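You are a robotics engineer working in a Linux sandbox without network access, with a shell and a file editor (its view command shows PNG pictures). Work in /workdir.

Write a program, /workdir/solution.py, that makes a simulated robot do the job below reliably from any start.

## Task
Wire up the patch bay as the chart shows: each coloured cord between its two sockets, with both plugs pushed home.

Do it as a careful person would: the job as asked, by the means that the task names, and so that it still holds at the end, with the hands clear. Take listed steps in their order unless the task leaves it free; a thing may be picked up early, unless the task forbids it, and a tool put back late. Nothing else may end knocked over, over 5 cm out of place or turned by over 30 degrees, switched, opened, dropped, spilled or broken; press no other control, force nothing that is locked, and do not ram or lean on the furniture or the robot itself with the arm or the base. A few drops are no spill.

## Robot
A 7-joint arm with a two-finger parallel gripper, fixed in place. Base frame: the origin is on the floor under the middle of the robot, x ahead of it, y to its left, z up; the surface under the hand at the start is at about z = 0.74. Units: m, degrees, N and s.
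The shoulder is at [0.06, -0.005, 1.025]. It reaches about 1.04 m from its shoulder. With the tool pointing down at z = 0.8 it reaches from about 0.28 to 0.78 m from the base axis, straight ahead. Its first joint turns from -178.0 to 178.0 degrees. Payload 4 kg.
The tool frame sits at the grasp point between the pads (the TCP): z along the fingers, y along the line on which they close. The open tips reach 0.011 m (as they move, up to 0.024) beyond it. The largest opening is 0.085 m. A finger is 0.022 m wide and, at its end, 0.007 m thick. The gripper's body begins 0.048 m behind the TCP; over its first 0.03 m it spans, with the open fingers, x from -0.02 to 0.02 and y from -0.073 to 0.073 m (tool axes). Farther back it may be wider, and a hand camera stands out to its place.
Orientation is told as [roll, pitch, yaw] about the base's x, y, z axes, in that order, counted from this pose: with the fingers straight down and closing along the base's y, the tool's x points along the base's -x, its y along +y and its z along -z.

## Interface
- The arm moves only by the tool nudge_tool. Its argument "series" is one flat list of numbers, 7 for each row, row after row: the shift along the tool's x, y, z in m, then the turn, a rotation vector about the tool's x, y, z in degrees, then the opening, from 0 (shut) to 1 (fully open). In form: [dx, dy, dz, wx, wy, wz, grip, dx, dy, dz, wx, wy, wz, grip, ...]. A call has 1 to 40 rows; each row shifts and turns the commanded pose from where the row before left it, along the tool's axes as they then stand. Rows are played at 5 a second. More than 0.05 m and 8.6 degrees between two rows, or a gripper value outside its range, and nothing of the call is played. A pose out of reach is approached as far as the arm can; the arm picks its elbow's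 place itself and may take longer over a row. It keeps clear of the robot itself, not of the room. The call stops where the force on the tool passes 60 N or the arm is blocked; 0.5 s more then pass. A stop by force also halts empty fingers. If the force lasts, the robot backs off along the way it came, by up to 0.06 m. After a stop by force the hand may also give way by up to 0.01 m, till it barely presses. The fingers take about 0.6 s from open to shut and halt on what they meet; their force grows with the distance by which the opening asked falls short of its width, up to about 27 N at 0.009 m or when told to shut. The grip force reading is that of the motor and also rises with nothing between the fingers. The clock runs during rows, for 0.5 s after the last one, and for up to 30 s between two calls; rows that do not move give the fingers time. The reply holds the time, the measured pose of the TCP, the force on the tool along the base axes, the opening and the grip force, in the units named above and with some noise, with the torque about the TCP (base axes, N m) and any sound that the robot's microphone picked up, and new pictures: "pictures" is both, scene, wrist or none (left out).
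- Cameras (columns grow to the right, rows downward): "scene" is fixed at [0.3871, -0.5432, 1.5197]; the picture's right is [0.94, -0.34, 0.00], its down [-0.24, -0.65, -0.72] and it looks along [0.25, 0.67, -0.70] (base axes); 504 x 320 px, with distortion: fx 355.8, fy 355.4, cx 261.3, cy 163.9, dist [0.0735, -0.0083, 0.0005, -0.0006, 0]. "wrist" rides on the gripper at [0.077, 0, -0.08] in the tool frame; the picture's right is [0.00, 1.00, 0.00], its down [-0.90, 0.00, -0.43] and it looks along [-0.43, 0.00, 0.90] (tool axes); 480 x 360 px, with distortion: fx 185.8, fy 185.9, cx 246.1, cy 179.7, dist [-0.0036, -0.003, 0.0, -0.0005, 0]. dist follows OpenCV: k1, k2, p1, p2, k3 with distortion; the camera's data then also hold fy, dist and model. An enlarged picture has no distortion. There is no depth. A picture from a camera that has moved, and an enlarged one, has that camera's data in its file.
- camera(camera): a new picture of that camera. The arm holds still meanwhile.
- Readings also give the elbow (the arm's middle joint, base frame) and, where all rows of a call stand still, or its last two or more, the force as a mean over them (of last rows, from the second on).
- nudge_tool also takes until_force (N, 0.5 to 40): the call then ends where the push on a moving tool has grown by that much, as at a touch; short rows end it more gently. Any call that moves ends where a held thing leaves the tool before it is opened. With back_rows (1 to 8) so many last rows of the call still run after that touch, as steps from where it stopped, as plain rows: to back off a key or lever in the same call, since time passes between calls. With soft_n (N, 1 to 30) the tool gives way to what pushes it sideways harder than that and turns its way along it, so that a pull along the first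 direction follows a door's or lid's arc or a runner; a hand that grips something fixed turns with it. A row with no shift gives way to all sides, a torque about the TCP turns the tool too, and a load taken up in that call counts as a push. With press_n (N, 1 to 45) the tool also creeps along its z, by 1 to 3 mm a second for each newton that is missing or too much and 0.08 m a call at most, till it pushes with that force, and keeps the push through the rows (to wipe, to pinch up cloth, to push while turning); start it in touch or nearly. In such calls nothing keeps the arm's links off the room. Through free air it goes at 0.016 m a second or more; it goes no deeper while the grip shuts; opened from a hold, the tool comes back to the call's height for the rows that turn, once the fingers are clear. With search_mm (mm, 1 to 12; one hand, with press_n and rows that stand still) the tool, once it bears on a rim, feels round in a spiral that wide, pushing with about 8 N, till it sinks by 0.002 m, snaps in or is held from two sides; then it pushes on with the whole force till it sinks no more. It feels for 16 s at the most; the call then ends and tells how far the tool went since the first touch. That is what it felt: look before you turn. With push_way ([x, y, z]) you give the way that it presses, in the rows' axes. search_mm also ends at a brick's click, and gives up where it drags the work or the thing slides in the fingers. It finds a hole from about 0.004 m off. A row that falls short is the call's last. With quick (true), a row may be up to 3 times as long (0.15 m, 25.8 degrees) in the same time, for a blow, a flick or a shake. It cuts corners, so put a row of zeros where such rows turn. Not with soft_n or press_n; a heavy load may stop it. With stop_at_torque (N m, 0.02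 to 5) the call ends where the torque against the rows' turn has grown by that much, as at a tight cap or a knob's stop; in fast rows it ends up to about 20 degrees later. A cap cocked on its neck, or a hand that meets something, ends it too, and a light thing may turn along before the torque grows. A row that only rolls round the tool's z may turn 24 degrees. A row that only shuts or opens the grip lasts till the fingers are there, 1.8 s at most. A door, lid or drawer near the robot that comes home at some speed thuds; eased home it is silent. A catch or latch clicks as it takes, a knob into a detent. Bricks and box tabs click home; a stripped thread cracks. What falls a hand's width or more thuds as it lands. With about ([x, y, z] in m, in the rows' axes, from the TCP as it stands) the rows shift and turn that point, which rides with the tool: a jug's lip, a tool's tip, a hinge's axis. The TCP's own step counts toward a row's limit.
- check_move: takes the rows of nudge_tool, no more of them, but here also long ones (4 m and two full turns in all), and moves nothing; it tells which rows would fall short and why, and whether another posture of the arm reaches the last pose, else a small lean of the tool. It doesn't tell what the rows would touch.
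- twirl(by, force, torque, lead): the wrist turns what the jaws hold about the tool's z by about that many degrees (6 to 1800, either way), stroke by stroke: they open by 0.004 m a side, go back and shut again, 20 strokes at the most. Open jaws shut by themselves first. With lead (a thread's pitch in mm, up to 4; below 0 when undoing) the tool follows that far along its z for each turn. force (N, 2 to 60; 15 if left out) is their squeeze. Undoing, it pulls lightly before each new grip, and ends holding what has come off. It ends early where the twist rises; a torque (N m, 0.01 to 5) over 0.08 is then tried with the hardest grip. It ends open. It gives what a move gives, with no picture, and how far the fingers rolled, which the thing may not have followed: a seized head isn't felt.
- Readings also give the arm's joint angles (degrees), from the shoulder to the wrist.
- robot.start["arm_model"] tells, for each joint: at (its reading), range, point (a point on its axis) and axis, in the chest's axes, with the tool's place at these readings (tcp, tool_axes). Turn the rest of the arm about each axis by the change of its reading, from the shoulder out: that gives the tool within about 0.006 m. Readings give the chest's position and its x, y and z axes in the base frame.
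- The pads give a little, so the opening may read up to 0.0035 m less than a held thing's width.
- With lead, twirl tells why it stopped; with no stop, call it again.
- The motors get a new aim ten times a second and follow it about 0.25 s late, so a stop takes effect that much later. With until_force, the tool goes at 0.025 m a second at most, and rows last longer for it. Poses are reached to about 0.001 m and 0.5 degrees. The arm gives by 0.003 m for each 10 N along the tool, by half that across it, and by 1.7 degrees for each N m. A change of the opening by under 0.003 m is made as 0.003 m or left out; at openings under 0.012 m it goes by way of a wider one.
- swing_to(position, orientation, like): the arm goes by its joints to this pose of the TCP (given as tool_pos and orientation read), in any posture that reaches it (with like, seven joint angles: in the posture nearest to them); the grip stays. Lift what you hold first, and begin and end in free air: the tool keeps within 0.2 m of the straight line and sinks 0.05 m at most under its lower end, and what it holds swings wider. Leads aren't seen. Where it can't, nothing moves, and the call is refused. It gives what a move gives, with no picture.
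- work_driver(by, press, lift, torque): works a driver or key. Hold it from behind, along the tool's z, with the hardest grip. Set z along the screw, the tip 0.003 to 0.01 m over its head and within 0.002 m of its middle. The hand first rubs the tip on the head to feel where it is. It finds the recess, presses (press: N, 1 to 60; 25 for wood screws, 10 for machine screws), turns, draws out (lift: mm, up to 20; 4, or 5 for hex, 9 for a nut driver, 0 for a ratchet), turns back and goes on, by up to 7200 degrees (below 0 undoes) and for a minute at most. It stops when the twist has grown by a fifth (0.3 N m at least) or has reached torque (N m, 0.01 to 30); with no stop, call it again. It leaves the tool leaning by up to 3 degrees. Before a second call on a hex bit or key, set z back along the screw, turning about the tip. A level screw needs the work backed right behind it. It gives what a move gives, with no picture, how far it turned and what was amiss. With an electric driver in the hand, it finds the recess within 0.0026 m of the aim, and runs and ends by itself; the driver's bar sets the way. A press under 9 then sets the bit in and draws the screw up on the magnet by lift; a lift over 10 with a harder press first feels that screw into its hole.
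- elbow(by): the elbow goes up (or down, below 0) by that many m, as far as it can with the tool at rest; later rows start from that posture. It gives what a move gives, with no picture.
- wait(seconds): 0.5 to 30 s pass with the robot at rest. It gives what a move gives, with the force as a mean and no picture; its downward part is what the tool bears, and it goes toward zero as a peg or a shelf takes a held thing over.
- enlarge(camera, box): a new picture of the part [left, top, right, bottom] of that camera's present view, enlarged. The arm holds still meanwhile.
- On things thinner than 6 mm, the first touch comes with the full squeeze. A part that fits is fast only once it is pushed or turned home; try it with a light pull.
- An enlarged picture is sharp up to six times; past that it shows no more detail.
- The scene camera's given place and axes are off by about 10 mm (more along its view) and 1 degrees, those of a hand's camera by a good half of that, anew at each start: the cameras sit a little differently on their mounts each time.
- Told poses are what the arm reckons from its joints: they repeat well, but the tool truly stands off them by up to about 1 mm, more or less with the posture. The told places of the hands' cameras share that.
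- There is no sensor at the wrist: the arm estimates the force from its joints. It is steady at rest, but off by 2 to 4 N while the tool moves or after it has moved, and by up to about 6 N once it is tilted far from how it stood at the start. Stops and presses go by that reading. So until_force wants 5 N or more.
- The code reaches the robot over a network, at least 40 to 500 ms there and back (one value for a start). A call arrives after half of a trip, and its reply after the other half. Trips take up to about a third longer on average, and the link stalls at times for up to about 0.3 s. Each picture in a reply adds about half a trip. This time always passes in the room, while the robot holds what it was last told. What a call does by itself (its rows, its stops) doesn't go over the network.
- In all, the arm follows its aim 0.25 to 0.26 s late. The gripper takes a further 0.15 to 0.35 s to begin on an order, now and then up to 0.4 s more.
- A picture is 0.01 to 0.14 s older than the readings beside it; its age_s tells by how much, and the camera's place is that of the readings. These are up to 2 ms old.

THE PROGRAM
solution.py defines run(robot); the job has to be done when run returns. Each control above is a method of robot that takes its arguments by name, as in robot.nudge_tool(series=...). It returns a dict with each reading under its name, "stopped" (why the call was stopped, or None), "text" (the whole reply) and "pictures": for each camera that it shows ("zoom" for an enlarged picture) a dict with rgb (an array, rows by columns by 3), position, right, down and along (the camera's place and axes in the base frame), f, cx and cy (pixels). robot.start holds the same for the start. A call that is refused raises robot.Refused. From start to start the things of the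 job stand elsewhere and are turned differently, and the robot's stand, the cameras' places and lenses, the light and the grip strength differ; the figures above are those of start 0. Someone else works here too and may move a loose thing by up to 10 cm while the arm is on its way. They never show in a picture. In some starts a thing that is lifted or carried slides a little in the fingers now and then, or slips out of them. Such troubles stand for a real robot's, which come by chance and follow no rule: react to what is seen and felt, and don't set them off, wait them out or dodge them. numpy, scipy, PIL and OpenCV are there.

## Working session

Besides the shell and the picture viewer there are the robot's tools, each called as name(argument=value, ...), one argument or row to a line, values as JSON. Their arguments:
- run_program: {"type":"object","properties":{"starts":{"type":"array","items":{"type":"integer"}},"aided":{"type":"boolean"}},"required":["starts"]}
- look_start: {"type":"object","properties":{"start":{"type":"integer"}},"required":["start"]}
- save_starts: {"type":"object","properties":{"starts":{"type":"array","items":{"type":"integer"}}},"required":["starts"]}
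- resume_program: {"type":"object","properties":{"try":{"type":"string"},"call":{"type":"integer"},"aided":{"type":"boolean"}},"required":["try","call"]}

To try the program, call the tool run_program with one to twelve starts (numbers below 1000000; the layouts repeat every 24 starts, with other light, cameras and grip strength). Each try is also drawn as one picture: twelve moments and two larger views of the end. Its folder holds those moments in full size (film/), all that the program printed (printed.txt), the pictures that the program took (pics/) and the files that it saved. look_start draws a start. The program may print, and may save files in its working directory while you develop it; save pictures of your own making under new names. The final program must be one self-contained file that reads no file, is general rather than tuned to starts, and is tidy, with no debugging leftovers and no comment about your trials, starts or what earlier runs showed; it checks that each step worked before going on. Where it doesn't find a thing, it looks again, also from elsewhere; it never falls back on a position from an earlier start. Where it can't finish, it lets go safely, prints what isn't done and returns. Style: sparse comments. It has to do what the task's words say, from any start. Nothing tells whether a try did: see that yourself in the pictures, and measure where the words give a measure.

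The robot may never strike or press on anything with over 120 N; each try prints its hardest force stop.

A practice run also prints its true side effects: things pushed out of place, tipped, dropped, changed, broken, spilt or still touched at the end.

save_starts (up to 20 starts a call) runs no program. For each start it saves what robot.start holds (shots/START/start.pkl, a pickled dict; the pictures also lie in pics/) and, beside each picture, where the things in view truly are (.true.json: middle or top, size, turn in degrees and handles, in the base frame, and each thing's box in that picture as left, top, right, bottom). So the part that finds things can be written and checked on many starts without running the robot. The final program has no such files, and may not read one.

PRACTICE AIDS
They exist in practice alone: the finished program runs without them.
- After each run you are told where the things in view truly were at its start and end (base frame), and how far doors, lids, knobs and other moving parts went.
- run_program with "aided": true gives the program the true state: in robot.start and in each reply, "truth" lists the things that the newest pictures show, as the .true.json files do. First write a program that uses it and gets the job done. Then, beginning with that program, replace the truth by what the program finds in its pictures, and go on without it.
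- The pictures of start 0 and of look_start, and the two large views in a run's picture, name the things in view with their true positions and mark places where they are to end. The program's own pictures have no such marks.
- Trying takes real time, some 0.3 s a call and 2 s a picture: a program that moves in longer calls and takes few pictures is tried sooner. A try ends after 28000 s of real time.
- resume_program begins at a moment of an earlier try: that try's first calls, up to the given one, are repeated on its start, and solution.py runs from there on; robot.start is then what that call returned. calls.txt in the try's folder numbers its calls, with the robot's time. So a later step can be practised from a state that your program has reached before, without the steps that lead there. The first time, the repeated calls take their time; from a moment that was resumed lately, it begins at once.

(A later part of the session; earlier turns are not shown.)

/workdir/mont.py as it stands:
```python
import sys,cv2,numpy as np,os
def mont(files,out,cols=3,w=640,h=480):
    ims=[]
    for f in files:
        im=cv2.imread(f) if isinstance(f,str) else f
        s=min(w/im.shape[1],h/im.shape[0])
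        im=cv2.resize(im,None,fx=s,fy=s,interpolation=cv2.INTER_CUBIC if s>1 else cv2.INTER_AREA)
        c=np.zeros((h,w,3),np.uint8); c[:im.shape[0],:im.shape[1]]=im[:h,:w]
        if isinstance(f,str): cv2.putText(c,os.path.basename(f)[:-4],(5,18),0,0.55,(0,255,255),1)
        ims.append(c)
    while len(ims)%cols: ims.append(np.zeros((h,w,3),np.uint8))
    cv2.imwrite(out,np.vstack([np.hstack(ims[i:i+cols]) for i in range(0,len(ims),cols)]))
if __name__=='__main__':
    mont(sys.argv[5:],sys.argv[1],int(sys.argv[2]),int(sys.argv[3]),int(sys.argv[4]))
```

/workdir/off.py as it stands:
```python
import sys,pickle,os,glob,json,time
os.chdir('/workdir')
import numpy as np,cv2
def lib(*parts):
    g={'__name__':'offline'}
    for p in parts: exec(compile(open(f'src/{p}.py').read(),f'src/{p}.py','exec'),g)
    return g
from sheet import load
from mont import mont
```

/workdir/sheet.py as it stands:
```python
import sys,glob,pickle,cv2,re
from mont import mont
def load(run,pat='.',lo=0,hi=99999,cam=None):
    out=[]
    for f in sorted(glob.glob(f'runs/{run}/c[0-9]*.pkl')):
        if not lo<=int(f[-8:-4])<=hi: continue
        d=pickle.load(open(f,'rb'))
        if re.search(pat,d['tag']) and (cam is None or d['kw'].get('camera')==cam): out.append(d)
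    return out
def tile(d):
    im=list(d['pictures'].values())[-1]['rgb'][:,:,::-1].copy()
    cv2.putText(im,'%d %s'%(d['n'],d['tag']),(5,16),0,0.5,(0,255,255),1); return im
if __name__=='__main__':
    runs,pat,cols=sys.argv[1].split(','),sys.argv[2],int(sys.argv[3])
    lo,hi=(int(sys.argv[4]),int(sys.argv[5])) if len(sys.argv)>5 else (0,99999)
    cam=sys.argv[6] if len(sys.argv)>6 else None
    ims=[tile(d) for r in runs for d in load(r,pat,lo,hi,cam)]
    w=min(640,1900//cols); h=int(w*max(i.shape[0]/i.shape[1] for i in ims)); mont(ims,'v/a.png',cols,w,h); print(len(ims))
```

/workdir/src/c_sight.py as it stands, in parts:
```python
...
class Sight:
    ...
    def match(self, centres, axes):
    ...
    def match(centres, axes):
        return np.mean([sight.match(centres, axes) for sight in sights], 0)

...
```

View /workdir/v/a.png

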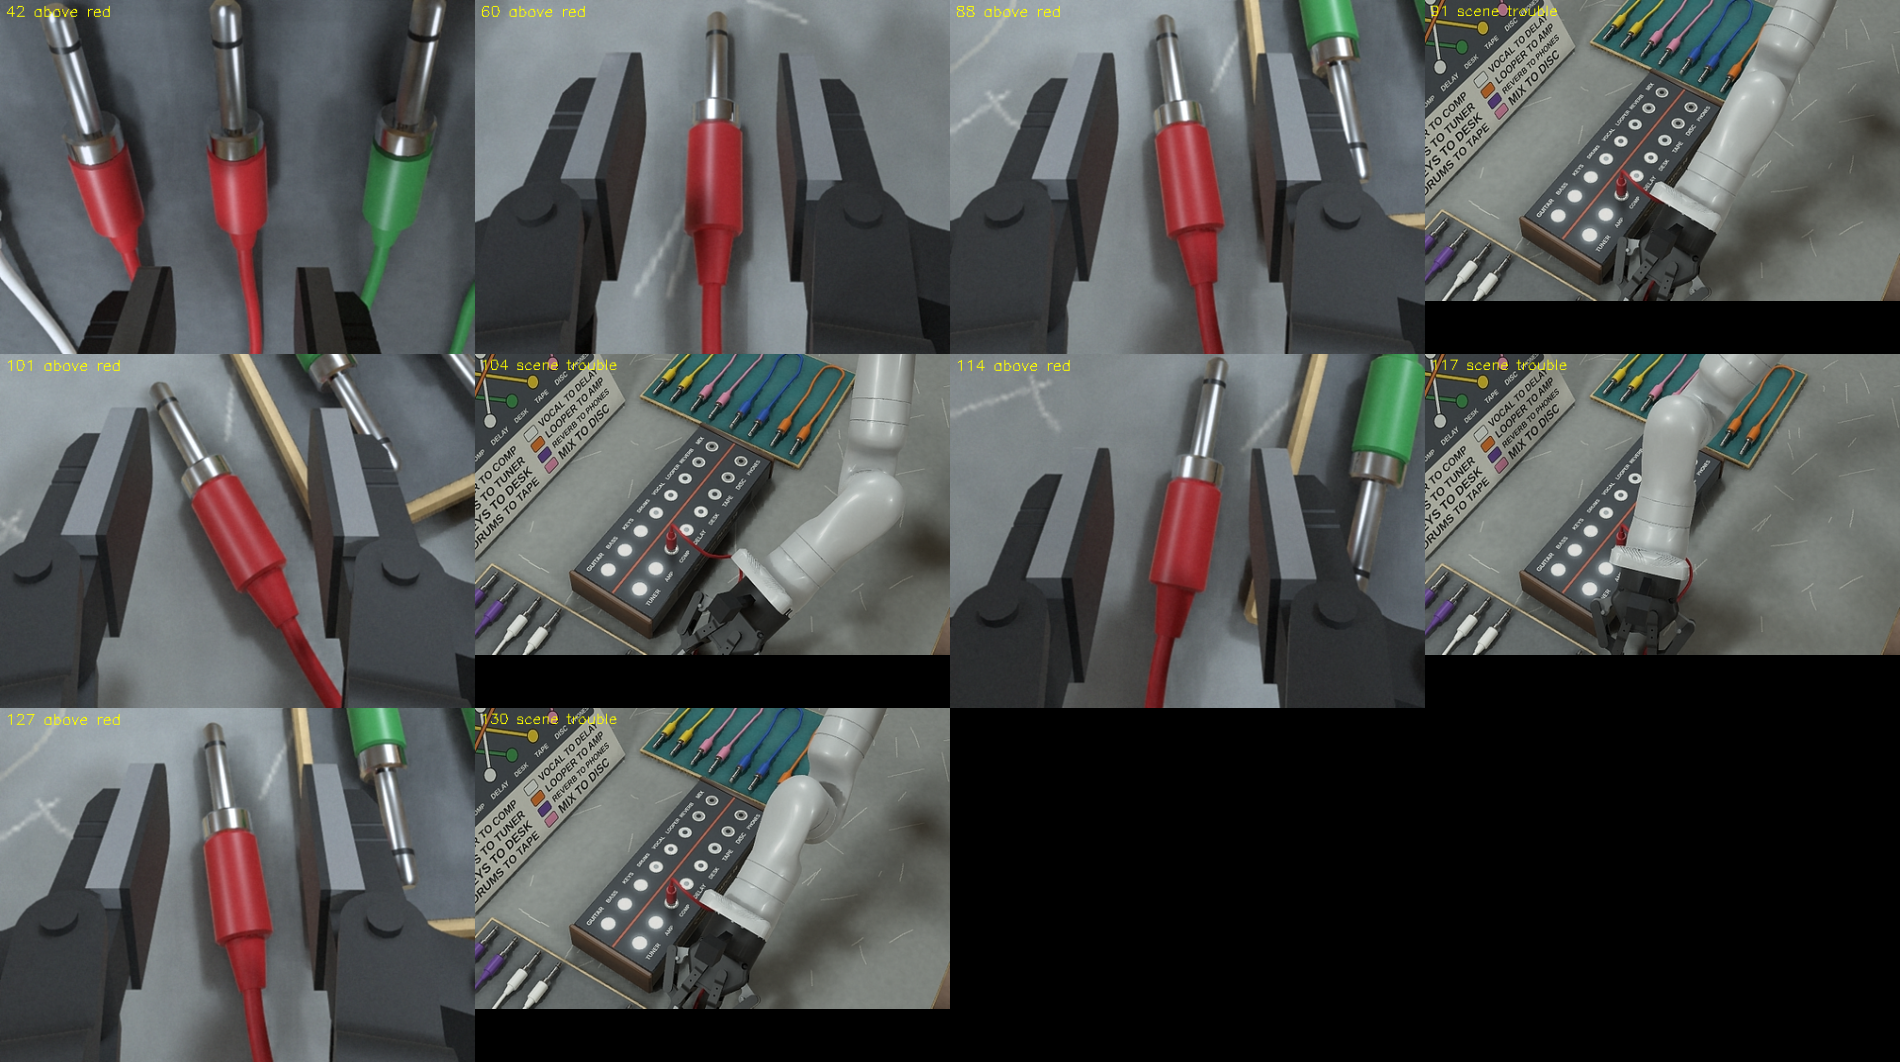

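```bash
cd /workdir; grep -vE "^  #|^STATE|^bay|in hand|^measured|^lean|^touch|^searched|^wide" runs/014_start34/log.txt | sed -n '50,400p' | grep -B4 "TROUBLE\|HOOKED\|GONE\|PROUD" | grep -vE "^--" | cut -c1-125 | sed -n 1,150p
```

```text
== white (0, 3) twin None laid True
pair 0.78[-155, 223, 7]73/0 0.47[-98, 185, 25]130/59  err [0.6, -0.3, 1.0] 1 (true slope 0)
plan 35 (0.98, 0.0, [-0.0065, -0.0, 0.0185], [0.5, 0.0, 0.87], False)
above 0.85[-154, 222, 7]73/0 [ 0.3 -1.1  0. ]  err [0.9, -1.3, 1.0] 1 (true slope 0)
TROUBLE the fingers met something beside the plug
== white (0, 3) twin None laid False
pair 0.78[-155, 222, 7]75/0 0.44[-95, 185, 15]119/42  err [1.1, -0.7, 1.0] 1 (true slope 0)
plan 59 (0.1, 0.0, [0.0018, 0.0, 0.0172], [1.0, -0.0, 0.0], False)
above 0.89[-154, 223, 7]76/0 [0.5 1.1 0. ]  err [1.5, 0.4, 1.0] 1 (true slope 0)
TROUBLE the fingers met something beside the plug
pair 0.77[-155, 222, 7]77/0 0.24[-98, 178, 16]-12/-15  err [0.5, -0.8, 1.0] 1 (true slope 0)
plan 59 (0.28, 0.2, [-0.0001, -0.0, 0.0207], [0.94, -0.0, 0.34], False)
plan 234 (0.28, 0.2, [-0.0001, -0.0, 0.0207], [0.94, -0.0, 0.34], False)
above 0.84[-155, 223, 7]78/0 [0.2 0.8 0. ]  err [0.7, 0.0, 1.0] 2 (true slope 0)
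TROUBLE the fingers met something beside the plug
pair 0.78[-156, 222, 7]77/0 0.25[-94, 176, 7]-4/0  err [0.8, -0.2, 1.0] 1 (true slope 0)
plan 61 (0.69, 0.0, [-0.0017, 0.0, 0.0172], [-1.0, -0.0, 0.0], False)
plan 240 (0.69, 0.0, [-0.0017, 0.0, 0.0172], [-1.0, -0.0, 0.0], False)
above 0.77[-156, 220, 7]74/0 [-0.2 -1.3  0. ]  err [0.6, -1.5, 1.0] 2 (true slope 0)
TROUBLE the fingers met something beside the plug
pair 0.78[-156, 221, 7]75/0 0.36[-89, 175, 7]0/-78  err [0.4, -0.4, 1.0] 2 (true slope 0)
plan 63 (0.55, 0.4, [-0.0048, -0.0, 0.0205], [0.77, -0.0, 0.64], False)
plan 242 (0.55, 0.4, [-0.0048, -0.0, 0.0205], [0.77, -0.0, 0.64], False)
above 0.83[-156, 222, 7]78/0 [-0.   0.2  0. ]  err [0.4, -0.2, 1.0] 1 (true slope 0)
TROUBLE the fingers met something beside the plug
pair 0.78[-157, 221, 7]77/0 0.23[-97, 179, 17]-16/-17  err [0.7, -0.7, 1.0] 1 (true slope 0)
plan 63 (0.57, 0.5, [0.0017, 0.0, 0.0172], [1.0, 0.0, 0.0], False)
plan 244 (0.57, 0.5, [0.0017, 0.0, 0.0172], [1.0, 0.0, 0.0], False)
above 0.86[-156, 222, 7]77/0 [0.7 1.  0. ]  err [1.4, 0.3, 1.0] 0 (true slope 0)
TROUBLE the fingers met something beside the plug
pair 0.84[-158, 10, 7]-161/0  err [2.3, -2.5, 2.6] 16 (true slope 7)
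plan 2 None
plan 63 (0.86, 0.0, [-0.0017, 0.0, 0.0172], [-1.0, -0.0, 0.0], False)
above 0.81[-157, 9, 7]-162/0 [ 1.8 -0.4  0. ]  err [4.1, -2.8, 2.6] 17 (true slope 7)
TROUBLE the fingers closed to 0.0228 m
pair 0.89[-171, 12, 7]-163/0  err [1.5, -1.8, 2.1] 14 (true slope 5)
plan 2 None
plan 62 (1.07, 0.2, [-0.0029, -0.0, 0.0197], [-0.94, -0.0, -0.34], False)
above 0.86[-170, 12, 7]-164/0 [1.1 0.  0. ]  err [2.6, -1.8, 2.1] 16 (true slope 5)
TROUBLE the fingers met something beside the plug
plan 2 None
plan 62 (1.07, 0.2, [0.0001, 0.0, 0.0207], [-0.94, 0.0, 0.34], False)
plan 240 (1.07, 0.2, [0.0001, 0.0, 0.0207], [-0.94, 0.0, 0.34], False)
above 0.75[-169, 12, 7]-164/0 [ 2.2 -0.5  0. ]  err [4.1, -1.4, 2.1] 13 (true slope 5)
TROUBLE the fingers met something beside the plug
plan 2 None
plan 62 (1.51, 0.5, [0.0017, 0.0, 0.0172], [1.0, -0.0, 0.0], False)
plan 240 (1.51, 0.5, [0.0017, 0.0, 0.0172], [1.0, -0.0, 0.0], False)
above 0.80[-171, 13, 7]-162/0 [0.1 0.  0. ]  err [2.3, -2.0, 2.1] 12 (true slope 5)
TROUBLE the fingers closed to 0.0272 m
plan 3 None
plan 62 (1.3, 0.45, [0.0001, 0.0, 0.0207], [-0.94, 0.0, 0.34], False)
plan 241 (1.3, 0.45, [0.0001, 0.0, 0.0207], [-0.94, 0.0, 0.34], False)
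above 0.79[-172, 17, 7]-158/0 [ 2.5 -0.   0. ]  err [3.6, -0.5, 1.7] 8 (true slope 3)
TROUBLE the fingers closed to 0.0000 m
HOOKED 0
plan 5 (5.9, 1.81, [-0.0054, -0.0, 0.0202], [0.69, -0.0, 0.72], False)
plan 61 (0.88, 0.0, [-0.0017, -0.0, 0.0172], [-1.0, -0.0, 0.0], False)
plan 242 (0.88, 0.0, [-0.0017, -0.0, 0.0172], [-1.0, -0.0, 0.0], False)
above 0.81[-175, 19, 7]-163/0 [2.4 0.3 0. ]  err [3.6, -0.6, 1.4] 5 (true slope 2)
TROUBLE the fingers met something beside the plug
pair 0.89[-187, -2, 7]-154/0 
plan 11 None
plan 56 (0.63, 0.0, [-0.0017, -0.0, 0.0172], [-1.0, 0.0, 0.0], False)
above 0.85[-185, -1, 7]-154/0 [2.1 0.4 0. ] 
TROUBLE the fingers met something beside the plug
pair 0.92[-188, -10, 7]-153/0 
plan 12 None
plan 57 (0.6, 0.0, [0.0017, -0.0, 0.0172], [1.0, 0.0, 0.0], False)
above 0.86[-188, -9, 7]-155/0 [-0.2  0.1  0. ] 
TROUBLE the fingers closed to 0.0244 m
plan 12 None
plan 55 (0.79, 0.2, [-0.0001, 0.0, 0.0207], [0.94, 0.0, 0.34], False)
plan 233 (0.79, 0.2, [-0.0001, 0.0, 0.0207], [0.94, 0.0, 0.34], False)
above 0.92[-187, -14, 7]-152/0 [0.5 0.4 0. ] 
TROUBLE the fingers closed to 0.0204 m
plan 14 None
plan 57 (0.91, 0.5, [0.0017, -0.0, 0.0172], [1.0, 0.0, 0.0], False)
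plan 238 (0.91, 0.5, [0.0017, -0.0, 0.0172], [1.0, 0.0, 0.0], False)
above 0.87[-186, -16, 7]-150/0 [ 0. -0.  0.] 
TROUBLE the fingers closed to 0.0196 m
== blue (1, 1) twin (0, 0) laid False
pair 0.90[-187, -20, 7]-137/0 
plan 18 (4.67, 1.65, [-0.0054, -0.0, 0.0202], [0.69, -0.0, 0.72], False)
above 0.85[-187, -20, 7]-136/0 [0.4 0.1 0. ] 
TROUBLE the fingers closed to 0.0200 m
FINAL {(0, 2): (0.71, 0.5), (0, 0): (0.48, 7.5), (0, 4): (0.7, 1.0), (1, 2): (0.55, 7.8), (0, 5): (0.61, 10.8), (1, 3): (0.5,
FINAL {(0, 0): (0.74, 1.0)}
FINAL {(1, 2): (0.6, 1.5)}
FINAL {(0, 5): (0.59, 7.0)}
PROUD (0, 5)
SHOULDER touch [-0.4  0.1 -1.3] 0.0092 False
SHOULDER pushed [-0.4  0.1 -1.3] 0.0092 
PROUD (0, 3)
FINAL {(1, 4): (0.31, -0.5)}
FINAL {(0, 2): (0.69, 0.0), (0, 0): (0.42, 7.5), (0, 4): (0.71, 1.0), (1, 2): (0.62, 1.0), (0, 5): (0.63, 7.5), (1, 3): (0.51
FINAL {(0, 0): (0.75, 1.0)}
FINAL {(0, 5): (0.67, 1.0)}
PROUD (0, 5)
SHOULDER touch [ 0.2 -0.2 -1.3] 0.01 False
SHOULDER pushed [ 0.2 -0.2 -1.3] 0.01 
PROUD (0, 3)
```

```bash
cd /workdir; python3 - <<'E'
from off import *
from sheet import tile
ds=load('014_start34','above|scene',150)
import re
lines=open('runs/014_start34/log.txt').read().split('\n')
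sel=[]
last=None
for l in lines:
    m=re.match(r'  #(\d+) enlarge picture above',l)
    if m: last=int(m.group(1))
    if l.startswith('TROUBLE') and last>150: sel.append(last)
print(sel)
pick=[sel[i] for i in (0,1,6,7,9,10,11,12,13,14,16)]
ims=[tile(d) for d in ds if d['n'] in pick]+[tile(d) for d in ds if d['tag']=='scene end']
mont(ims,'v/a.png',4,475,356)
E
```

```text
[153, 609, 622, 635, 648, 661, 674, 732, 746, 759, 772, 786, 802, 1009, 1022, 1035, 1048, 1061]
```

View /workdir/v/a.png

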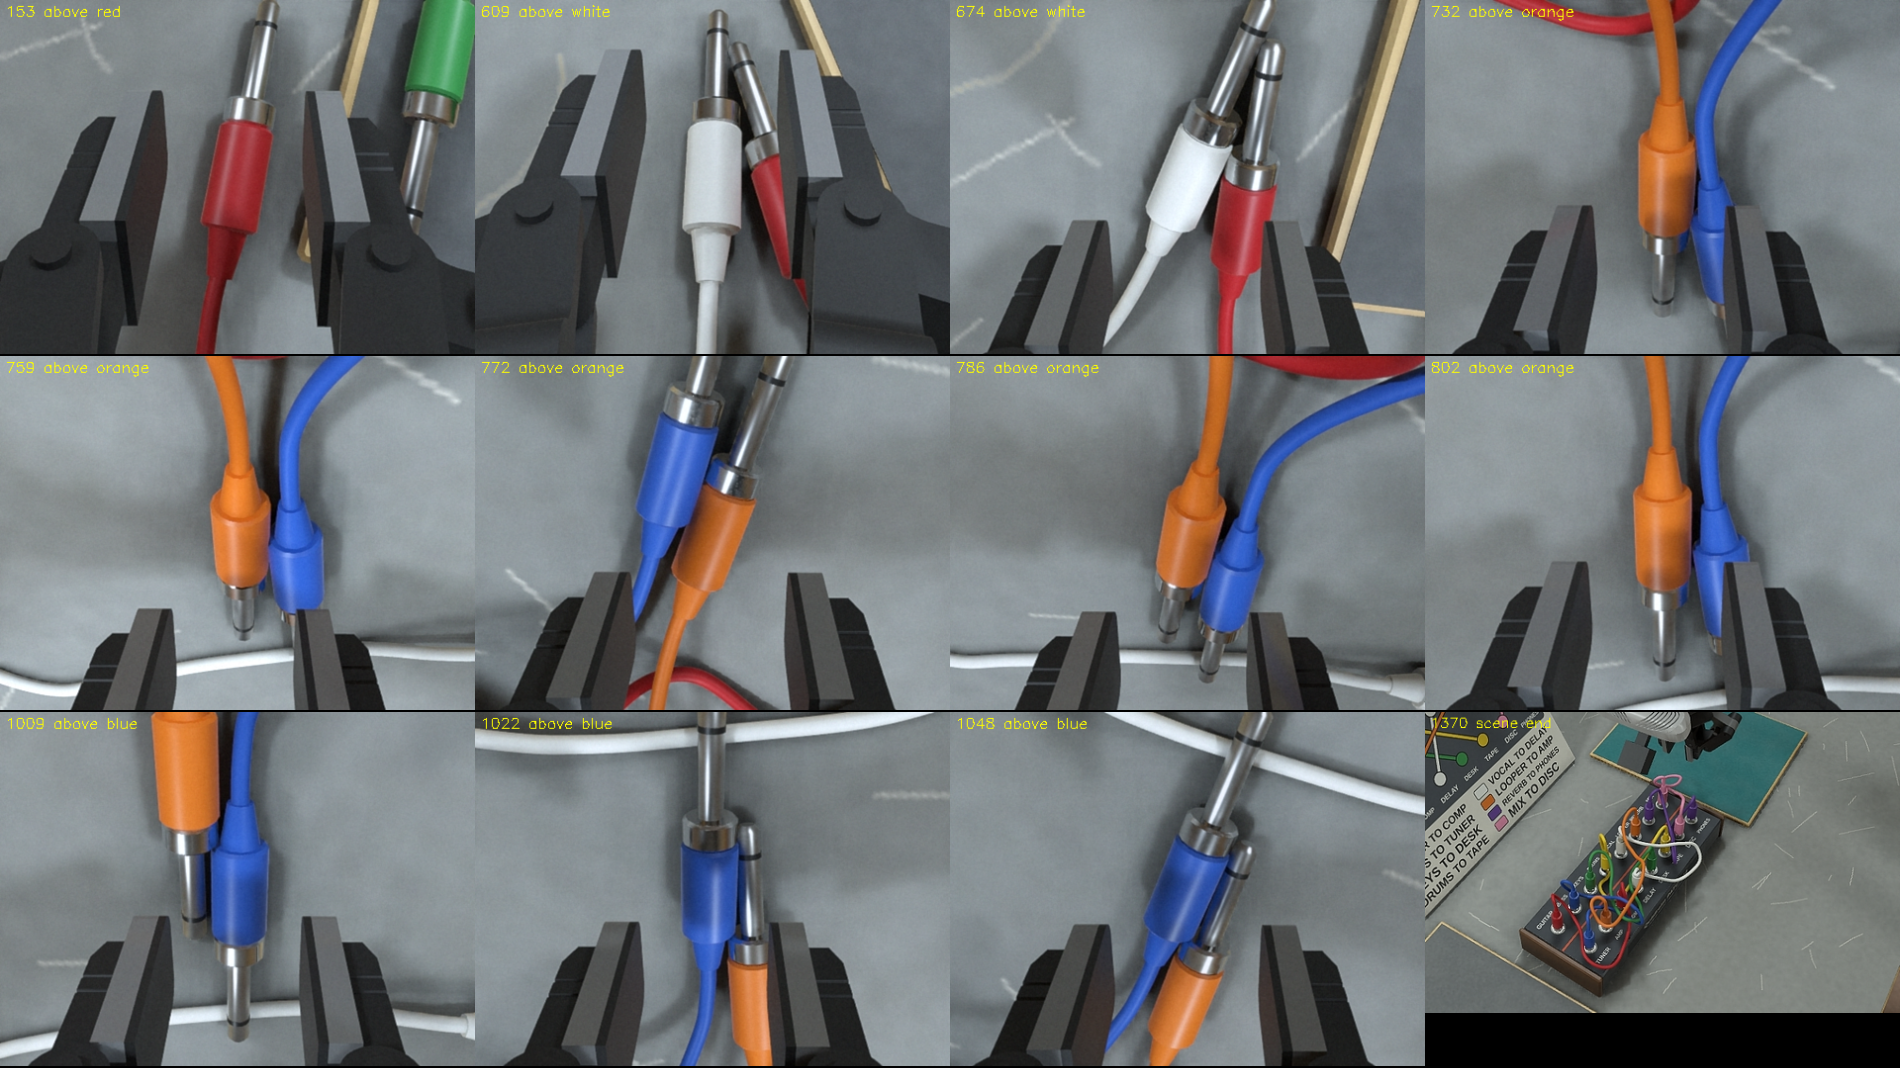

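```bash
cd /workdir; grep -vE "^  #|^STATE|^bay|in hand|^measured|^lean|^touch|^searched|^wide|^above" runs/014_start34/log.txt | sed -n '38,95p' | cut -c1-125
```

```text
pair 0.94[3, -258, 16]89/0 0.93[37, -257, 16]90/0 
plan 61 (0.28, 0.26, [0.0017, -0.0, 0.0177], [1.0, 0.0, 0.0], False)
== blue (0, 0) twin None laid True
pair 0.93[-166, 325, 8]90/-5 
plan 35 (0.74, 0.0, [-0.0059, 0.0, 0.0175], [0.5, 0.0, 0.87], False)
pushed [-0.2 -0.6 -1.5] snap
== blue (1, 1) twin (0, 0) laid False
pair 0.92[-162, 26, 7]176/0 
plan 0 None
plan 66 (0.86, 0.0, [-0.0017, -0.0, 0.0172], [-1.0, 0.0, 0.0], False)
== blue (1, 1) twin (0, 0) laid True
pair 0.94[-173, -11, 7]-154/0 
plan 6 None
plan 57 (0.78, 0.0, [-0.0017, 0.0, 0.0172], [-1.0, -0.0, 0.0], False)
== blue (1, 1) twin (0, 0) laid True
pair 0.94[-173, -13, 7]-153/0 
plan 8 None
plan 58 (0.77, 0.0, [-0.0017, -0.0, 0.0172], [-1.0, -0.0, 0.0], False)
== blue (1, 1) twin (0, 0) laid True
pair 0.94[-172, -14, 7]-152/0 
plan 8 None
plan 58 (0.77, 0.0, [-0.0017, 0.0, 0.0172], [-1.0, 0.0, 0.0], False)
== blue (1, 1) twin (0, 0) laid True
pair 0.94[-172, -14, 7]-152/0 
plan 8 None
plan 58 (0.77, 0.0, [-0.0018, 0.0, 0.0172], [-1.0, 0.0, 0.0], False)
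== blue (1, 1) twin (0, 0) laid True
pair 0.93[-172, -14, 7]-151/0 
plan 8 None
plan 58 (0.77, 0.0, [-0.0018, -0.0, 0.0172], [-1.0, -0.0, 0.0], False)
== blue (1, 1) twin (0, 0) laid True
pair 0.94[-172, -14, 7]-151/0 
plan 8 None
plan 58 (0.77, 0.0, [-0.0017, 0.0, 0.0172], [-1.0, -0.0, 0.0], False)
== blue (1, 1) twin (0, 0) laid True
pair 0.94[-172, -14, 7]-151/0 
plan 8 None
plan 58 (0.77, 0.0, [-0.0018, 0.0, 0.0172], [-1.0, 0.0, 0.0], False)
== blue (1, 1) twin (0, 0) laid True
pair 0.94[-172, -15, 7]-150/0 
plan 8 None
plan 59 (0.77, 0.0, [-0.0018, -0.0, 0.0172], [-1.0, 0.0, 0.0], False)
== blue (1, 1) twin (0, 0) laid True
pair 0.94[-171, -14, 7]-151/0 
plan 8 None
plan 58 (0.77, 0.0, [-0.0018, -0.0, 0.0172], [-1.0, 0.0, 0.0], False)
== blue (1, 1) twin (0, 0) laid True
pair 0.94[-171, -14, 7]-151/0 
plan 8 None
plan 58 (0.77, 0.0, [-0.0018, -0.0, 0.0172], [-1.0, -0.0, 0.0], False)
== blue (1, 1) twin (0, 0) laid True
pair 0.94[-171, -15, 7]-151/0 
plan 8 None
plan 59 (0.77, 0.0, [-0.0017, 0.0, 0.0172], [-1.0, -0.0, 0.0], False)
== blue (1, 1) twin (0, 0) laid True
pair 0.94[-172, -16, 7]-149/0 
plan 9 None
plan 60 (0.77, 0.0, [-0.0017, -0.0, 0.0172], [-1.0, 0.0, 0.0], False)
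```

```bash
cd /workdir; for s in 25 26 27 29 30 31 32 35 36 37 39; do echo -n "$s: "; grep -E "^==" runs/014_start$s/log.txt | awk '{printf "%s ", $2}' | tr ' ' '\n' | uniq -c | awk '{printf "%s:%s ", $2,$1} END {print ""}'; done; grep -vE "^  #|^STATE|^bay|in hand|^measured|^lean|^touch|^wide|^above" runs/014_start35/log.txt | grep -n -A22 "== pink (1" | cut -c1-420 | head -60
```

```text
25: red:3 blue:3 green:3 yellow:3 white:3 orange:3 purple:3 pink:3 
26: red:3 blue:4 green:3 yellow:3 white:3 orange:4 purple:3 pink:3 
27: red:3 blue:3 green:3 yellow:3 white:3 orange:3 purple:3 pink:3 
29: red:3 blue:3 green:3 yellow:3 white:3 orange:3 purple:3 pink:4 
30: red:3 blue:4 green:3 yellow:3 white:3 orange:3 purple:3 pink:4 
31: red:3 blue:3 green:3 yellow:3 white:3 orange:3 purple:3 pink:4 
32: red:3 blue:3 green:3 yellow:3 white:3 orange:3 purple:4 pink:3 
35: red:3 blue:4 green:4 yellow:3 white:3 orange:3 purple:3 pink:4 white:12 
36: red:3 blue:3 green:3 yellow:3 white:3 orange:3 purple:3 pink:4 
37: red:3 blue:4 green:4 yellow:3 white:3 orange:3 purple:3 pink:3 
39: red:3 blue:3 green:3 yellow:3 white:3 orange:4 purple:3 pink:3 
109:== pink (1, 7) twin (0, 6) laid False
110-pair 0.92[-159, -234, 7]-111/0 
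111-plan 24 (0.72, 0.0, [-0.0065, -0.0, 0.0185], [0.5, -0.0, 0.87], False)
112-TROUBLE the plug has moved
113:== pink (1, 7) twin (0, 6) laid False
114-pair 0.92[-159, -233, 6]-111/0 
115-plan 24 (1.2, 0.8, [-0.0071, -0.0, 0.0194], [0.5, 0.0, 0.87], False)
116-searched [-0.2 -2.2  9.6] False 
117-pushed [-0.6 -7.6 -8.7] snap
118-FINAL {(0, 2): (0.69, 9.0), (1, 0): (0.76, 0.5), (0, 0): (0.81, 0.5), (1, 1): (0.8, 0.5), (0, 4): (0.39, 2.0), (1, 2): (0.75, 1.0), (0, 5): (0.72, 2.0), (1, 3): (0.77, 0.5), (0, 3): (0.59, -1.5), (1, 4): (0.19, 17.0), (0, 1): (0.64, 0.5), (1, 5): (0.76, 0.5), (0, 7): (0.53, 0.5), (1, 6): (0.71, 1.5), (0, 6): (0.74, 0.5), (1, 7): (0.63, 0.0)}
119-FINAL {(0, 2): (0.72, 2.0)}
120-FINAL {(1, 4): (0.22, 3.0)}
121-pair 0.38[-65, -62, 61]-85/-33  err [-36.5, -82.8, -3.9] 57 (true slope -90)
122-pair 0.16[-57, -22, 92]-35/-69  err [-28.9, -42.3, 26.4] 21 (true slope -90)
123-pair  
124-pair 0.37[-63, -55, 58]26/-50 0.31[-53, -83, 59]-99/38  err [-34.0, -75.2, -7.2] 40 (true slope -90)
125-pair  
126-pair  
127-pair 0.57[264, 130, 16]-169/0  err [233.8, 156.7, -21.9] 90 (true slope 90)
128-GONE (1, 4)
129-== white (1, 4) twin (0, 3) laid False
130-pair 0.54[265, 131, 26]-154/-30  err [234.8, 157.7, -38.9] 60 (true slope -90)
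131-pair 0.51[265, 130, 32]-163/-24 0.26[272, 89, 24]-177/-20  err [235.1, 157.1, -33.5] 65 (true slope -90)
132-pair 0.43[26, -21, 52]-47/0  err [0.4, -1.1, 14.1] 90 (true slope 90)
133-pair 0.53[265, 131, 27]-154/-30  err [235.0, 157.9, -38.5] 59 (true slope -90)
134-pair 0.29[20, -22, 52]-148/0  err [-5.2, -2.4, 14.1] 90 (true slope 90)
135-pair 0.32[27, -8, 59]28/-85  err [1.6, 11.2, -6.1] 4 (true slope -90)
```

```bash
cd /workdir; cat > t_seat.py <<'E'
import sys,glob,pickle,re
import numpy as np
# per socket: true height of the plug in it over time (mm above 0.792)
for run in sys.argv[1:]:
    hist={}
    for f in sorted(glob.glob(f'runs/{run}/c[0-9]*.pkl')):
        d=pickle.load(open(f,'rb'))
        if not d['truth'] or not d['ctx']: continue
        c,yaw=d['ctx']['bay']; a=np.radians(yaw); A=np.array([[np.cos(a),-np.sin(a)],[np.sin(a),np.cos(a)]])
        for t in d['truth']:
            if not t['name'].endswith('jack plug'): continue
            l=(np.array(t['centre'][:2])-c[:2])@A
            row=int(l[0]>0); col=int(round(3.5-l[1]/0.038))
            if (row,col) in d['ctx']['seated'] and abs(abs(l[0])-0.026)<0.008 and abs((3.5-col)*0.038-l[1])<0.008 and t['centre'][2]<0.83:
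                h=hist.setdefault((row,col,t['name'].split()[0]),[]); z=round((t['centre'][2]-0.792)*1000)
                if not h or abs(h[-1][1]-z)>1: h.append((d['n'],z))
    print(run,len(hist),{k:v for k,v in hist.items() if len(v)>1 or v[0][1]>1})
E
python3 t_seat.py $(ls runs | grep ^014); for s in 31 35; do grep -B4 "TROUBLE the plug has moved" runs/014_start$s/log.txt | cut -c1-200; done; grep -B8 -A5 "TROUBLE" runs/014_start32/log.txt | cut -c1-250
```

```text
014_start25 10 {(0, 3, 'white'): [(373, 5)]}
014_start26 10 {}
014_start27 10 {}
014_start29 10 {(0, 1, 'orange'): [(428, 4)]}
014_start30 10 {}
014_start31 10 {(1, 0, 'red'): [(116, 10), (123, 0)], (0, 3, 'white'): [(371, 3)]}
014_start32 10 {}
014_start34 10 {(0, 3, 'white'): [(1139, 4), (1359, 0)]}
014_start35 10 {}
014_start36 10 {(0, 1, 'orange'): [(422, 4)]}
014_start37 10 {}
014_start39 10 {(0, 1, 'orange'): [(435, 7)]}
plan 23 (0.53, 0.0, [-0.0065, -0.0, 0.0185], [0.5, -0.0, 0.87], False)
  #587 nu t=1383 p=[443, -96, 796] o=[0, 60, 74] F=[-3, 1, 1] w=0.0271 q=[39, 63, 31, 99, 25, 60, -140] real 3/2803 
  #588 enlarge picture above pink
above 0.30[-155, -223, 7]-102/0 [0.2 0.5 0. ] 
TROUBLE the plug has moved
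plan 24 (0.72, 0.0, [-0.0065, -0.0, 0.0185], [0.5, -0.0, 0.87], False)
  #597 nu t=1311 p=[485, -104, 797] o=[0, 60, 69] F=[3, -3, 1] w=0.0272 q=[40, 70, 44, 86, 10, 67, -125] real 3/2496 
  #598 enlarge picture above pink
above 0.16[-161, -237, 7]-104/0 [-1.2 -3.8  0. ] 
TROUBLE the plug has moved
  #498 nu t=1171 p=[479, 139, 763] o=[0, 60, -73] F=[0, 0, -2] w=0.0273 q=[-44, 84, -58, 89, 9, 57, 110] real 11/2096 
  #499 nu t=1173 p=[480, 139, 763] o=[0, 60, -73] F=[0, 0, -2] w=0.0132 q=[-44, 84, -58, 89, 9, 56, 110] real 7/2103 
  #500 nu t=1175 p=[480, 139, 803] o=[0, 60, -73] F=[-2, 1, -3] w=0.0132 q=[-45, 80, -60, 90, 7, 58, 107] real 11/2114 
  #501 enlarge picture held purple
measured 0.54 [-6.8  0.9 20.7] 59.4
  in hand: believed [-6.8  0.  20.7] 59 true [-6.5 -0.1 21.4] 60 tip err [ 0.8 -0.6  0.6] z 0.787
  #502 nu t=1181 p=[480, 132, 877] o=[-2, 45, -77] F=[3, 3, -6] w=0.0132 q=[-43, 60, -61, 96, 6, 56, 95] real 23/2139 stopped in row 3: TOUCH
  #503 nu t=1182 p=[481, 132, 880] o=[-3, 44, -78] F=[4, 2, -7] w=0.0132 q=[-42, 59, -60, 96, 6, 56, 94] real 8/2148 stopped in row 1: TOUCH
TROUBLE the way was blocked
  #504 enlarge picture scene trouble
  #505 nu t=1184 p=[481, 131, 883] o=[-5, 44, -79] F=[5, 1, -7] w=0.0132 q=[-41, 59, -60, 94, 6, 58, 93] real 7/2156 stopped in row 1: TOUCH
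  #506 nu t=1186 p=[481, 130, 886] o=[-3, 43, -78] F=[-1, 1, -3] w=0.0132 q=[-42, 58, -61, 96, 6, 57, 93] real 5/2162 stopped in row 1: TOUCH
  #507 nu t=1187 p=[472, 125, 880] o=[-1, 50, -83] F=[-1, 1, -3] w=0.0132 q=[-50, 62, -63, 103, 4, 48, 96] real 5/2167 
  #508 nu t=1189 p=[461, 137, 775] o=[1, 60, -91] F=[-2, 1, -1] w=0.0132 q=[-55, 81, -58, 110, 6, 29, 105] real 6/2173 
```

```bash
cd /workdir; python3 - <<'E'
from off import *
from sheet import tile
ims=[tile(d) for d in load('014_start31','above|pair',583,589)]+[tile(d) for d in load('014_start31','above',590,620)]
ims+=[tile(d) for d in load('014_start35','above',597,615)]+[tile(d) for d in load('014_start32','scene|held',495,520)]
ims+=[tile(d) for d in load('014_start27','scene hooked')][:2]+[tile(d) for d in load('014_start30','scene hooked')][:2]
mont(ims[:12],'v/a.png',4,475,356)
E
```

```text
(no output)
```

View /workdir/v/a.png

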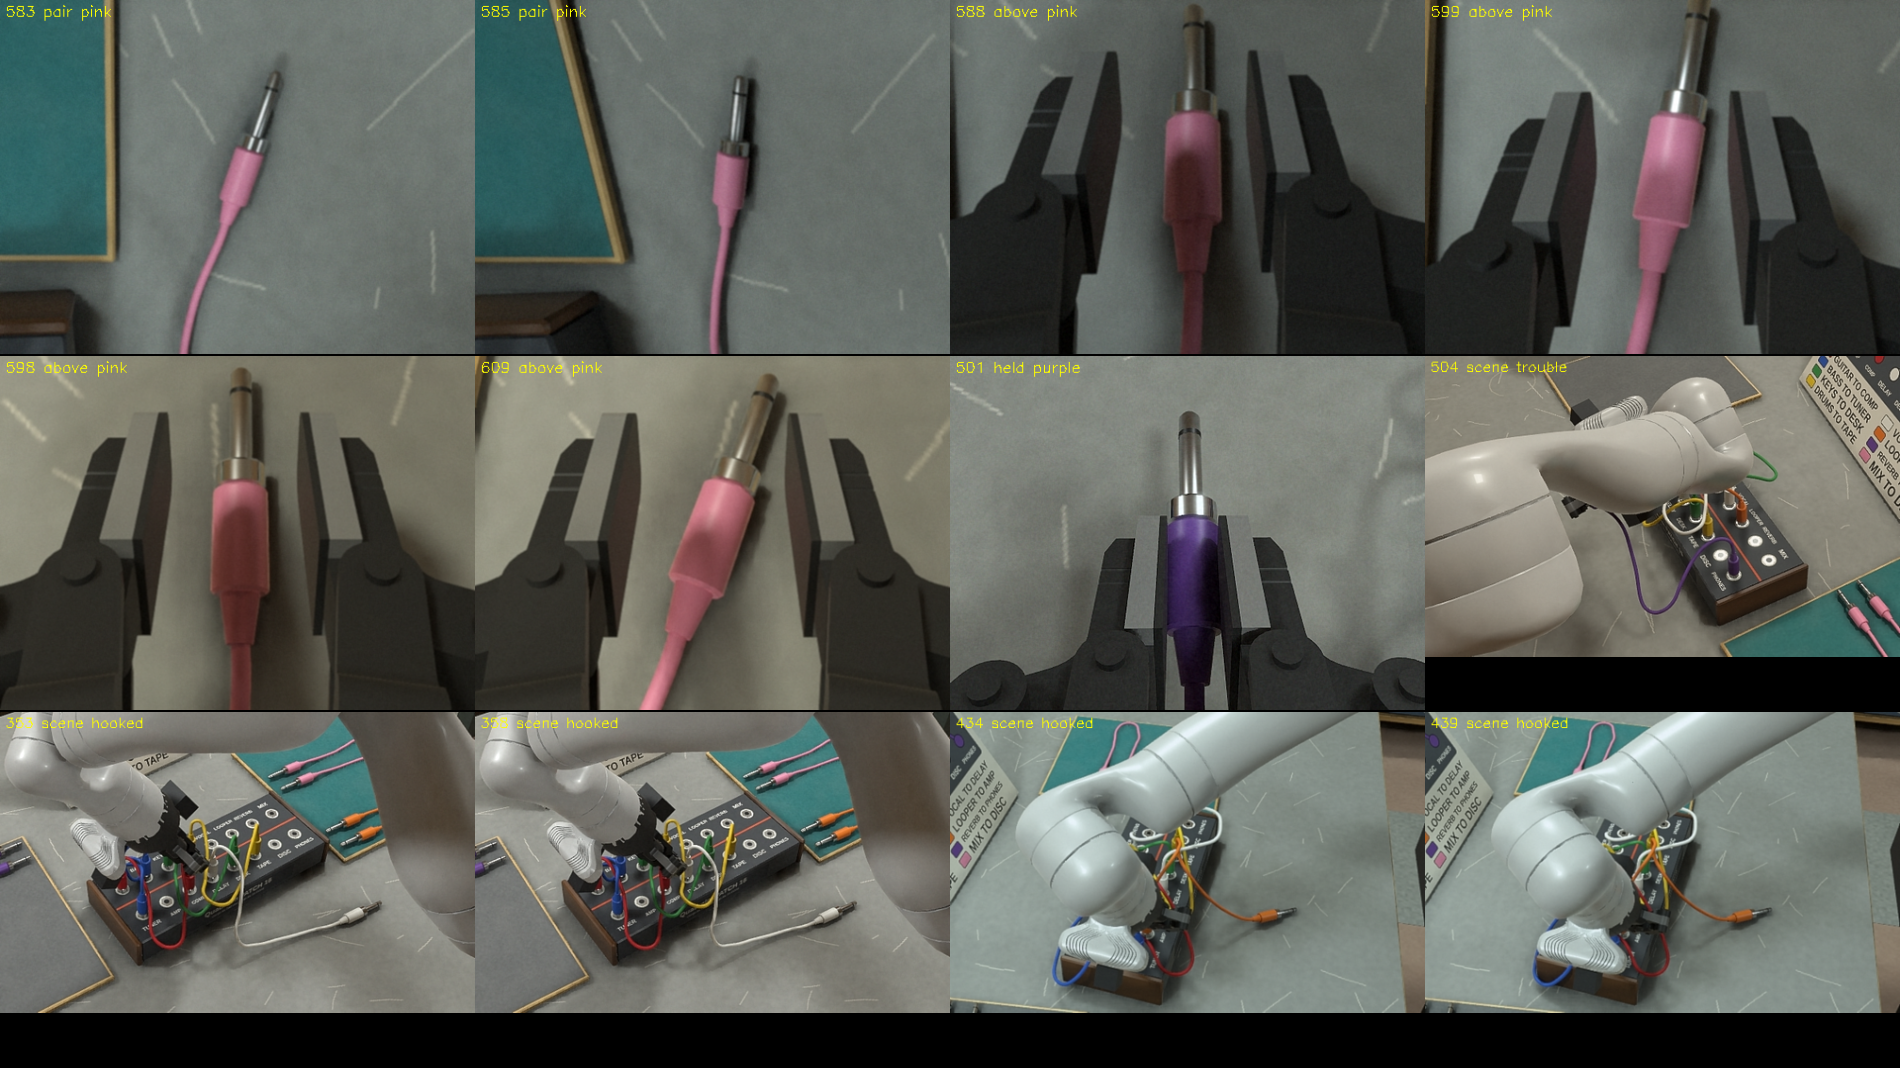

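```bash
cd /workdir; for s in 27 30; do grep -B6 -A9 -m1 "HOOKED 0" runs/014_start$s/log.txt | grep -v picture | cut -c1-170; grep -A6 "HOOKED [12]" runs/014_start$s/log.txt | grep -v picture | cut -c1-170| tail -12; echo; done; grep -B1 "BAY MOVED" runs/014_start30/log.txt; python3 - <<'E'
import json,glob,numpy as np
for f in sorted(glob.glob('shots/*/pics/*scene.true.json'),key=lambda s:int(s.split('/')[1]))[:1]:
    print(f); print(open(f).read()[:1500])
E
```

```text
pushed [ 1.1  0.9 -0.1] snap
  #348 nu t=745 p=[548, 60, 818] o=[0, -33, -87] F=[-1, 0, 3] w=0.0213 q=[36, 49, 18, 89, 21, 57, 57] real 8/1405 
  #349 nu t=748 p=[548, 82, 853] o=[0, -33, -87] F=[1, -2, -3] w=0.0209 q=[38, 46, 17, 86, 20, 63, 58] real 15/1420 stopped in row 1: TOUCH
  #350 nu t=749 p=[546, 83, 855] o=[0, -33, -87] F=[1, -4, -4] w=0.0209 q=[38, 46, 17, 86, 20, 63, 57] real 4/1424 
  #351 nu t=750 p=[547, 82, 857] o=[0, -33, -87] F=[1, -3, -4] w=0.0209 q=[38, 46, 17, 86, 21, 64, 57] real 6/1430 stopped in row 1: TOUCH
  #352 nu t=751 p=[547, 82, 858] o=[0, -33, -87] F=[0, -3, -6] w=0.0209 q=[38, 46, 17, 86, 21, 64, 57] real 6/1436 stopped in row 1: TOUCH
HOOKED 0
  #354 nu t=753 p=[542, 84, 844] o=[-1, -32, -86] F=[3, 0, -1] w=0.0217 q=[37, 47, 16, 86, 20, 63, 57] real 11/1448 stopped in row 2: TOUCH
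  #355 nu t=754 p=[542, 84, 844] o=[-1, -33, -86] F=[3, 0, 0] w=0.0217 q=[37, 47, 16, 86, 21, 63, 57] real 6/1454 stopped in row 1: TOUCH
  #356 nu t=756 p=[542, 82, 854] o=[-1, -33, -86] F=[1, -2, -4] w=0.0209 q=[37, 46, 16, 86, 21, 64, 58] real 7/1461 stopped in row 1: TOUCH
  #357 nu t=757 p=[542, 82, 856] o=[-1, -33, -86] F=[1, -2, -4] w=0.0209 q=[37, 46, 16, 86, 21, 64, 57] real 6/1467 stopped in row 1: TOUCH
HOOKED 1
  #359 nu t=759 p=[554, 86, 846] o=[2, -33, -88] F=[-2, 0, 2] w=0.0217 q=[37, 47, 16, 85, 22, 62, 56] real 9/1477 stopped in row 2: TOUCH
  #360 nu t=760 p=[554, 86, 846] o=[2, -33, -88] F=[-3, 1, 1] w=0.0217 q=[37, 47, 16, 86, 22, 62, 55] real 5/1481 stopped in row 1: TOUCH
HOOKED 1
  #359 nu t=759 p=[554, 86, 846] o=[2, -33, -88] F=[-2, 0, 2] w=0.0217 q=[37, 47, 16, 85, 22, 62, 56] real 9/1477 stopped in row 2: TOUCH
  #360 nu t=760 p=[554, 86, 846] o=[2, -33, -88] F=[-3, 1, 1] w=0.0217 q=[37, 47, 16, 86, 22, 62, 55] real 5/1481 stopped in row 1: TOUCH
  #361 nu t=762 p=[555, 84, 857] o=[2, -33, -88] F=[0, -1, -2] w=0.0213 q=[37, 46, 16, 85, 22, 63, 56] real 8/1489 stopped in row 1: TOUCH
  #362 nu t=763 p=[554, 83, 859] o=[2, -33, -88] F=[-1, -1, -4] w=0.0213 q=[37, 46, 16, 85, 22, 63, 56] real 5/1494 stopped in row 1: TOUCH
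HOOKED 2
  #364 nu t=766 p=[549, 58, 845] o=[1, -32, -87] F=[-1, 1, 2] w=0.0217 q=[34, 46, 16, 89, 23, 60, 57] real 15/1510 stopped in row 2: TOUCH
  #365 nu t=767 p=[550, 55, 845] o=[0, -33, -87] F=[0, 2, 2] w=0.0217 q=[34, 46, 16, 88, 23, 60, 57] real 7/1517 stopped in row 1: TOUCH
  #366 nu t=773 p=[549, 54, 979] o=[0, -33, -87] F=[-1, 1, -1] w=0.0213 q=[33, 35, 15, 80, 24, 77, 65] real 14/1531 
== white (1, 4) twin (0, 3) laid False

pushed [ 0.6  0.3 -1.1] snap
  #429 nu t=942 p=[558, 248, 820] o=[-1, -32, -97] F=[-1, -2, 2] w=0.0213 q=[31, 65, -18, 50, 36, 94, 33] real 8/1678 
  #430 nu t=944 p=[559, 262, 841] o=[-1, -32, -97] F=[-2, -2, -2] w=0.0209 q=[33, 65, -18, 46, 35, 98, 35] real 9/1688 stopped in row 1: TOUCH
  #431 nu t=945 p=[559, 263, 843] o=[-1, -32, -97] F=[-3, -3, -3] w=0.0209 q=[33, 66, -18, 44, 35, 99, 35] real 7/1694 stopped in row 1: TOUCH
  #432 nu t=947 p=[557, 261, 846] o=[-2, -33, -96] F=[-3, -2, -6] w=0.0209 q=[33, 66, -18, 44, 35, 100, 35] real 7/1702 stopped in row 1: TOUCH
  #433 nu t=948 p=[557, 261, 848] o=[-2, -33, -96] F=[-3, -2, -7] w=0.0209 q=[34, 66, -18, 44, 35, 100, 36] real 7/1709 stopped in row 1: TOUCH
HOOKED 0
  #435 nu t=950 p=[553, 264, 837] o=[-3, -32, -96] F=[1, -1, 2] w=0.0213 q=[33, 66, -18, 45, 34, 99, 35] real 8/1718 stopped in row 2: TOUCH
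  #436 nu t=952 p=[551, 262, 838] o=[-3, -32, -96] F=[1, -2, 3] w=0.0213 q=[33, 66, -18, 44, 34, 100, 35] real 6/1724 stopped in row 1: TOUCH
  #437 nu t=953 p=[551, 262, 845] o=[-3, -33, -96] F=[0, -1, -4] w=0.0213 q=[34, 66, -18, 44, 34, 100, 36] real 7/1731 stopped in row 1: TOUCH
  #438 nu t=954 p=[551, 262, 846] o=[-3, -33, -96] F=[0, -2, -6] w=0.0213 q=[34, 66, -17, 44, 34, 100, 36] real 6/1737 stopped in row 1: TOUCH
HOOKED 1
  #440 nu t=957 p=[571, 259, 834] o=[1, -33, -98] F=[-3, -2, 1] w=0.0213 q=[34, 66, -16, 44, 36, 97, 35] real 11/1749 stopped in row 2: TOUCH
  #441 nu t=958 p=[571, 259, 834] o=[2, -33, -98] F=[-4, -2, 1] w=0.0213 q=[34, 66, -16, 44, 36, 97, 35] real 6/1755 stopped in row 1: TOUCH
HOOKED 1
  #440 nu t=957 p=[571, 259, 834] o=[1, -33, -98] F=[-3, -2, 1] w=0.0213 q=[34, 66, -16, 44, 36, 97, 35] real 11/1749 stopped in row 2: TOUCH
  #441 nu t=958 p=[571, 259, 834] o=[2, -33, -98] F=[-4, -2, 1] w=0.0213 q=[34, 66, -16, 44, 36, 97, 35] real 6/1755 stopped in row 1: TOUCH
  #442 nu t=965 p=[552, 243, 981] o=[2, -33, -98] F=[-1, -2, -2] w=0.0213 q=[34, 55, -15, 42, 35, 109, 41] real 14/1769 
== orange (1, 5) twin (0, 1) laid False

bay 0.45 [3.  1.9] -1.0
BAY MOVED
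shots/0/pics/000_scene.true.json
{"time_s": 0.0, "things": [{"name": "orange patch cord", "centre": [0.539, -0.129, 0.752], "corners": [[0.55, -0.203, 0.751], [0.556, -0.047, 0.756], [0.522, -0.047, 0.756], [0.523, -0.2, 0.751]], "top_z": 0.756, "box": [242, 232, 279, 294]}, {"name": "orange jack plug", "centre": [0.522, -0.011, 0.756], "size": [0.014, 0.014, 0.072], "yaw": -179.0, "tilt": 90, "foot_top_z": [0.749, 0.763], "box": [233, 214, 245, 237]}, {"name": "orange jack plug", "centre": [0.556, -0.011, 0.756], "size": [0.014, 0.014, 0.072], "yaw": -180.0, "tilt": 90, "foot_top_z": [0.749, 0.763], "box": [246, 210, 257, 233]}, {"name": "green patch cord", "centre": [0.539, 0.589, 0.752], "corners": [[0.556, 0.507, 0.756], [0.552, 0.657, 0.751], [0.527, 0.657, 0.751], [0.522, 0.507, 0.756]], "top_z": 0.756, "box": [186, 91, 204, 113]}, {"name": "green jack plug", "centre": [0.522, 0.471, 0.756], "size": [0.014, 0.014, 0.072], "yaw": 0.0, "tilt": 90, "foot_top_z": [0.749, 0.763], "box": [193, 112, 199, 124]}, {"name": "green jack plug", "centre": [0.556, 0.471, 0.756], "size": [0.014, 0.014, 0.072], "yaw": -1.0, "tilt": 90, "foot_top_z": [0.749, 0.763], "box": [202, 111, 209, 122]}, {"name": "red patch cord", "centre": [0.613, 0.589, 0.752], "corners": [[0.63, 0.507, 0.756], [0.623, 0.662, 0.751], [0.598, 0.659, 0.751], [0.596, 0.507, 0.756]], "top_z": 0.756, "box": [204, 87, 224, 108]}, {"name": "red jack plug", "centre": [0.596, 0.471, 0.756], "size": [0.014, 0.014, 0.072], "yaw": -1.0, "tilt": 90, "foot_
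```

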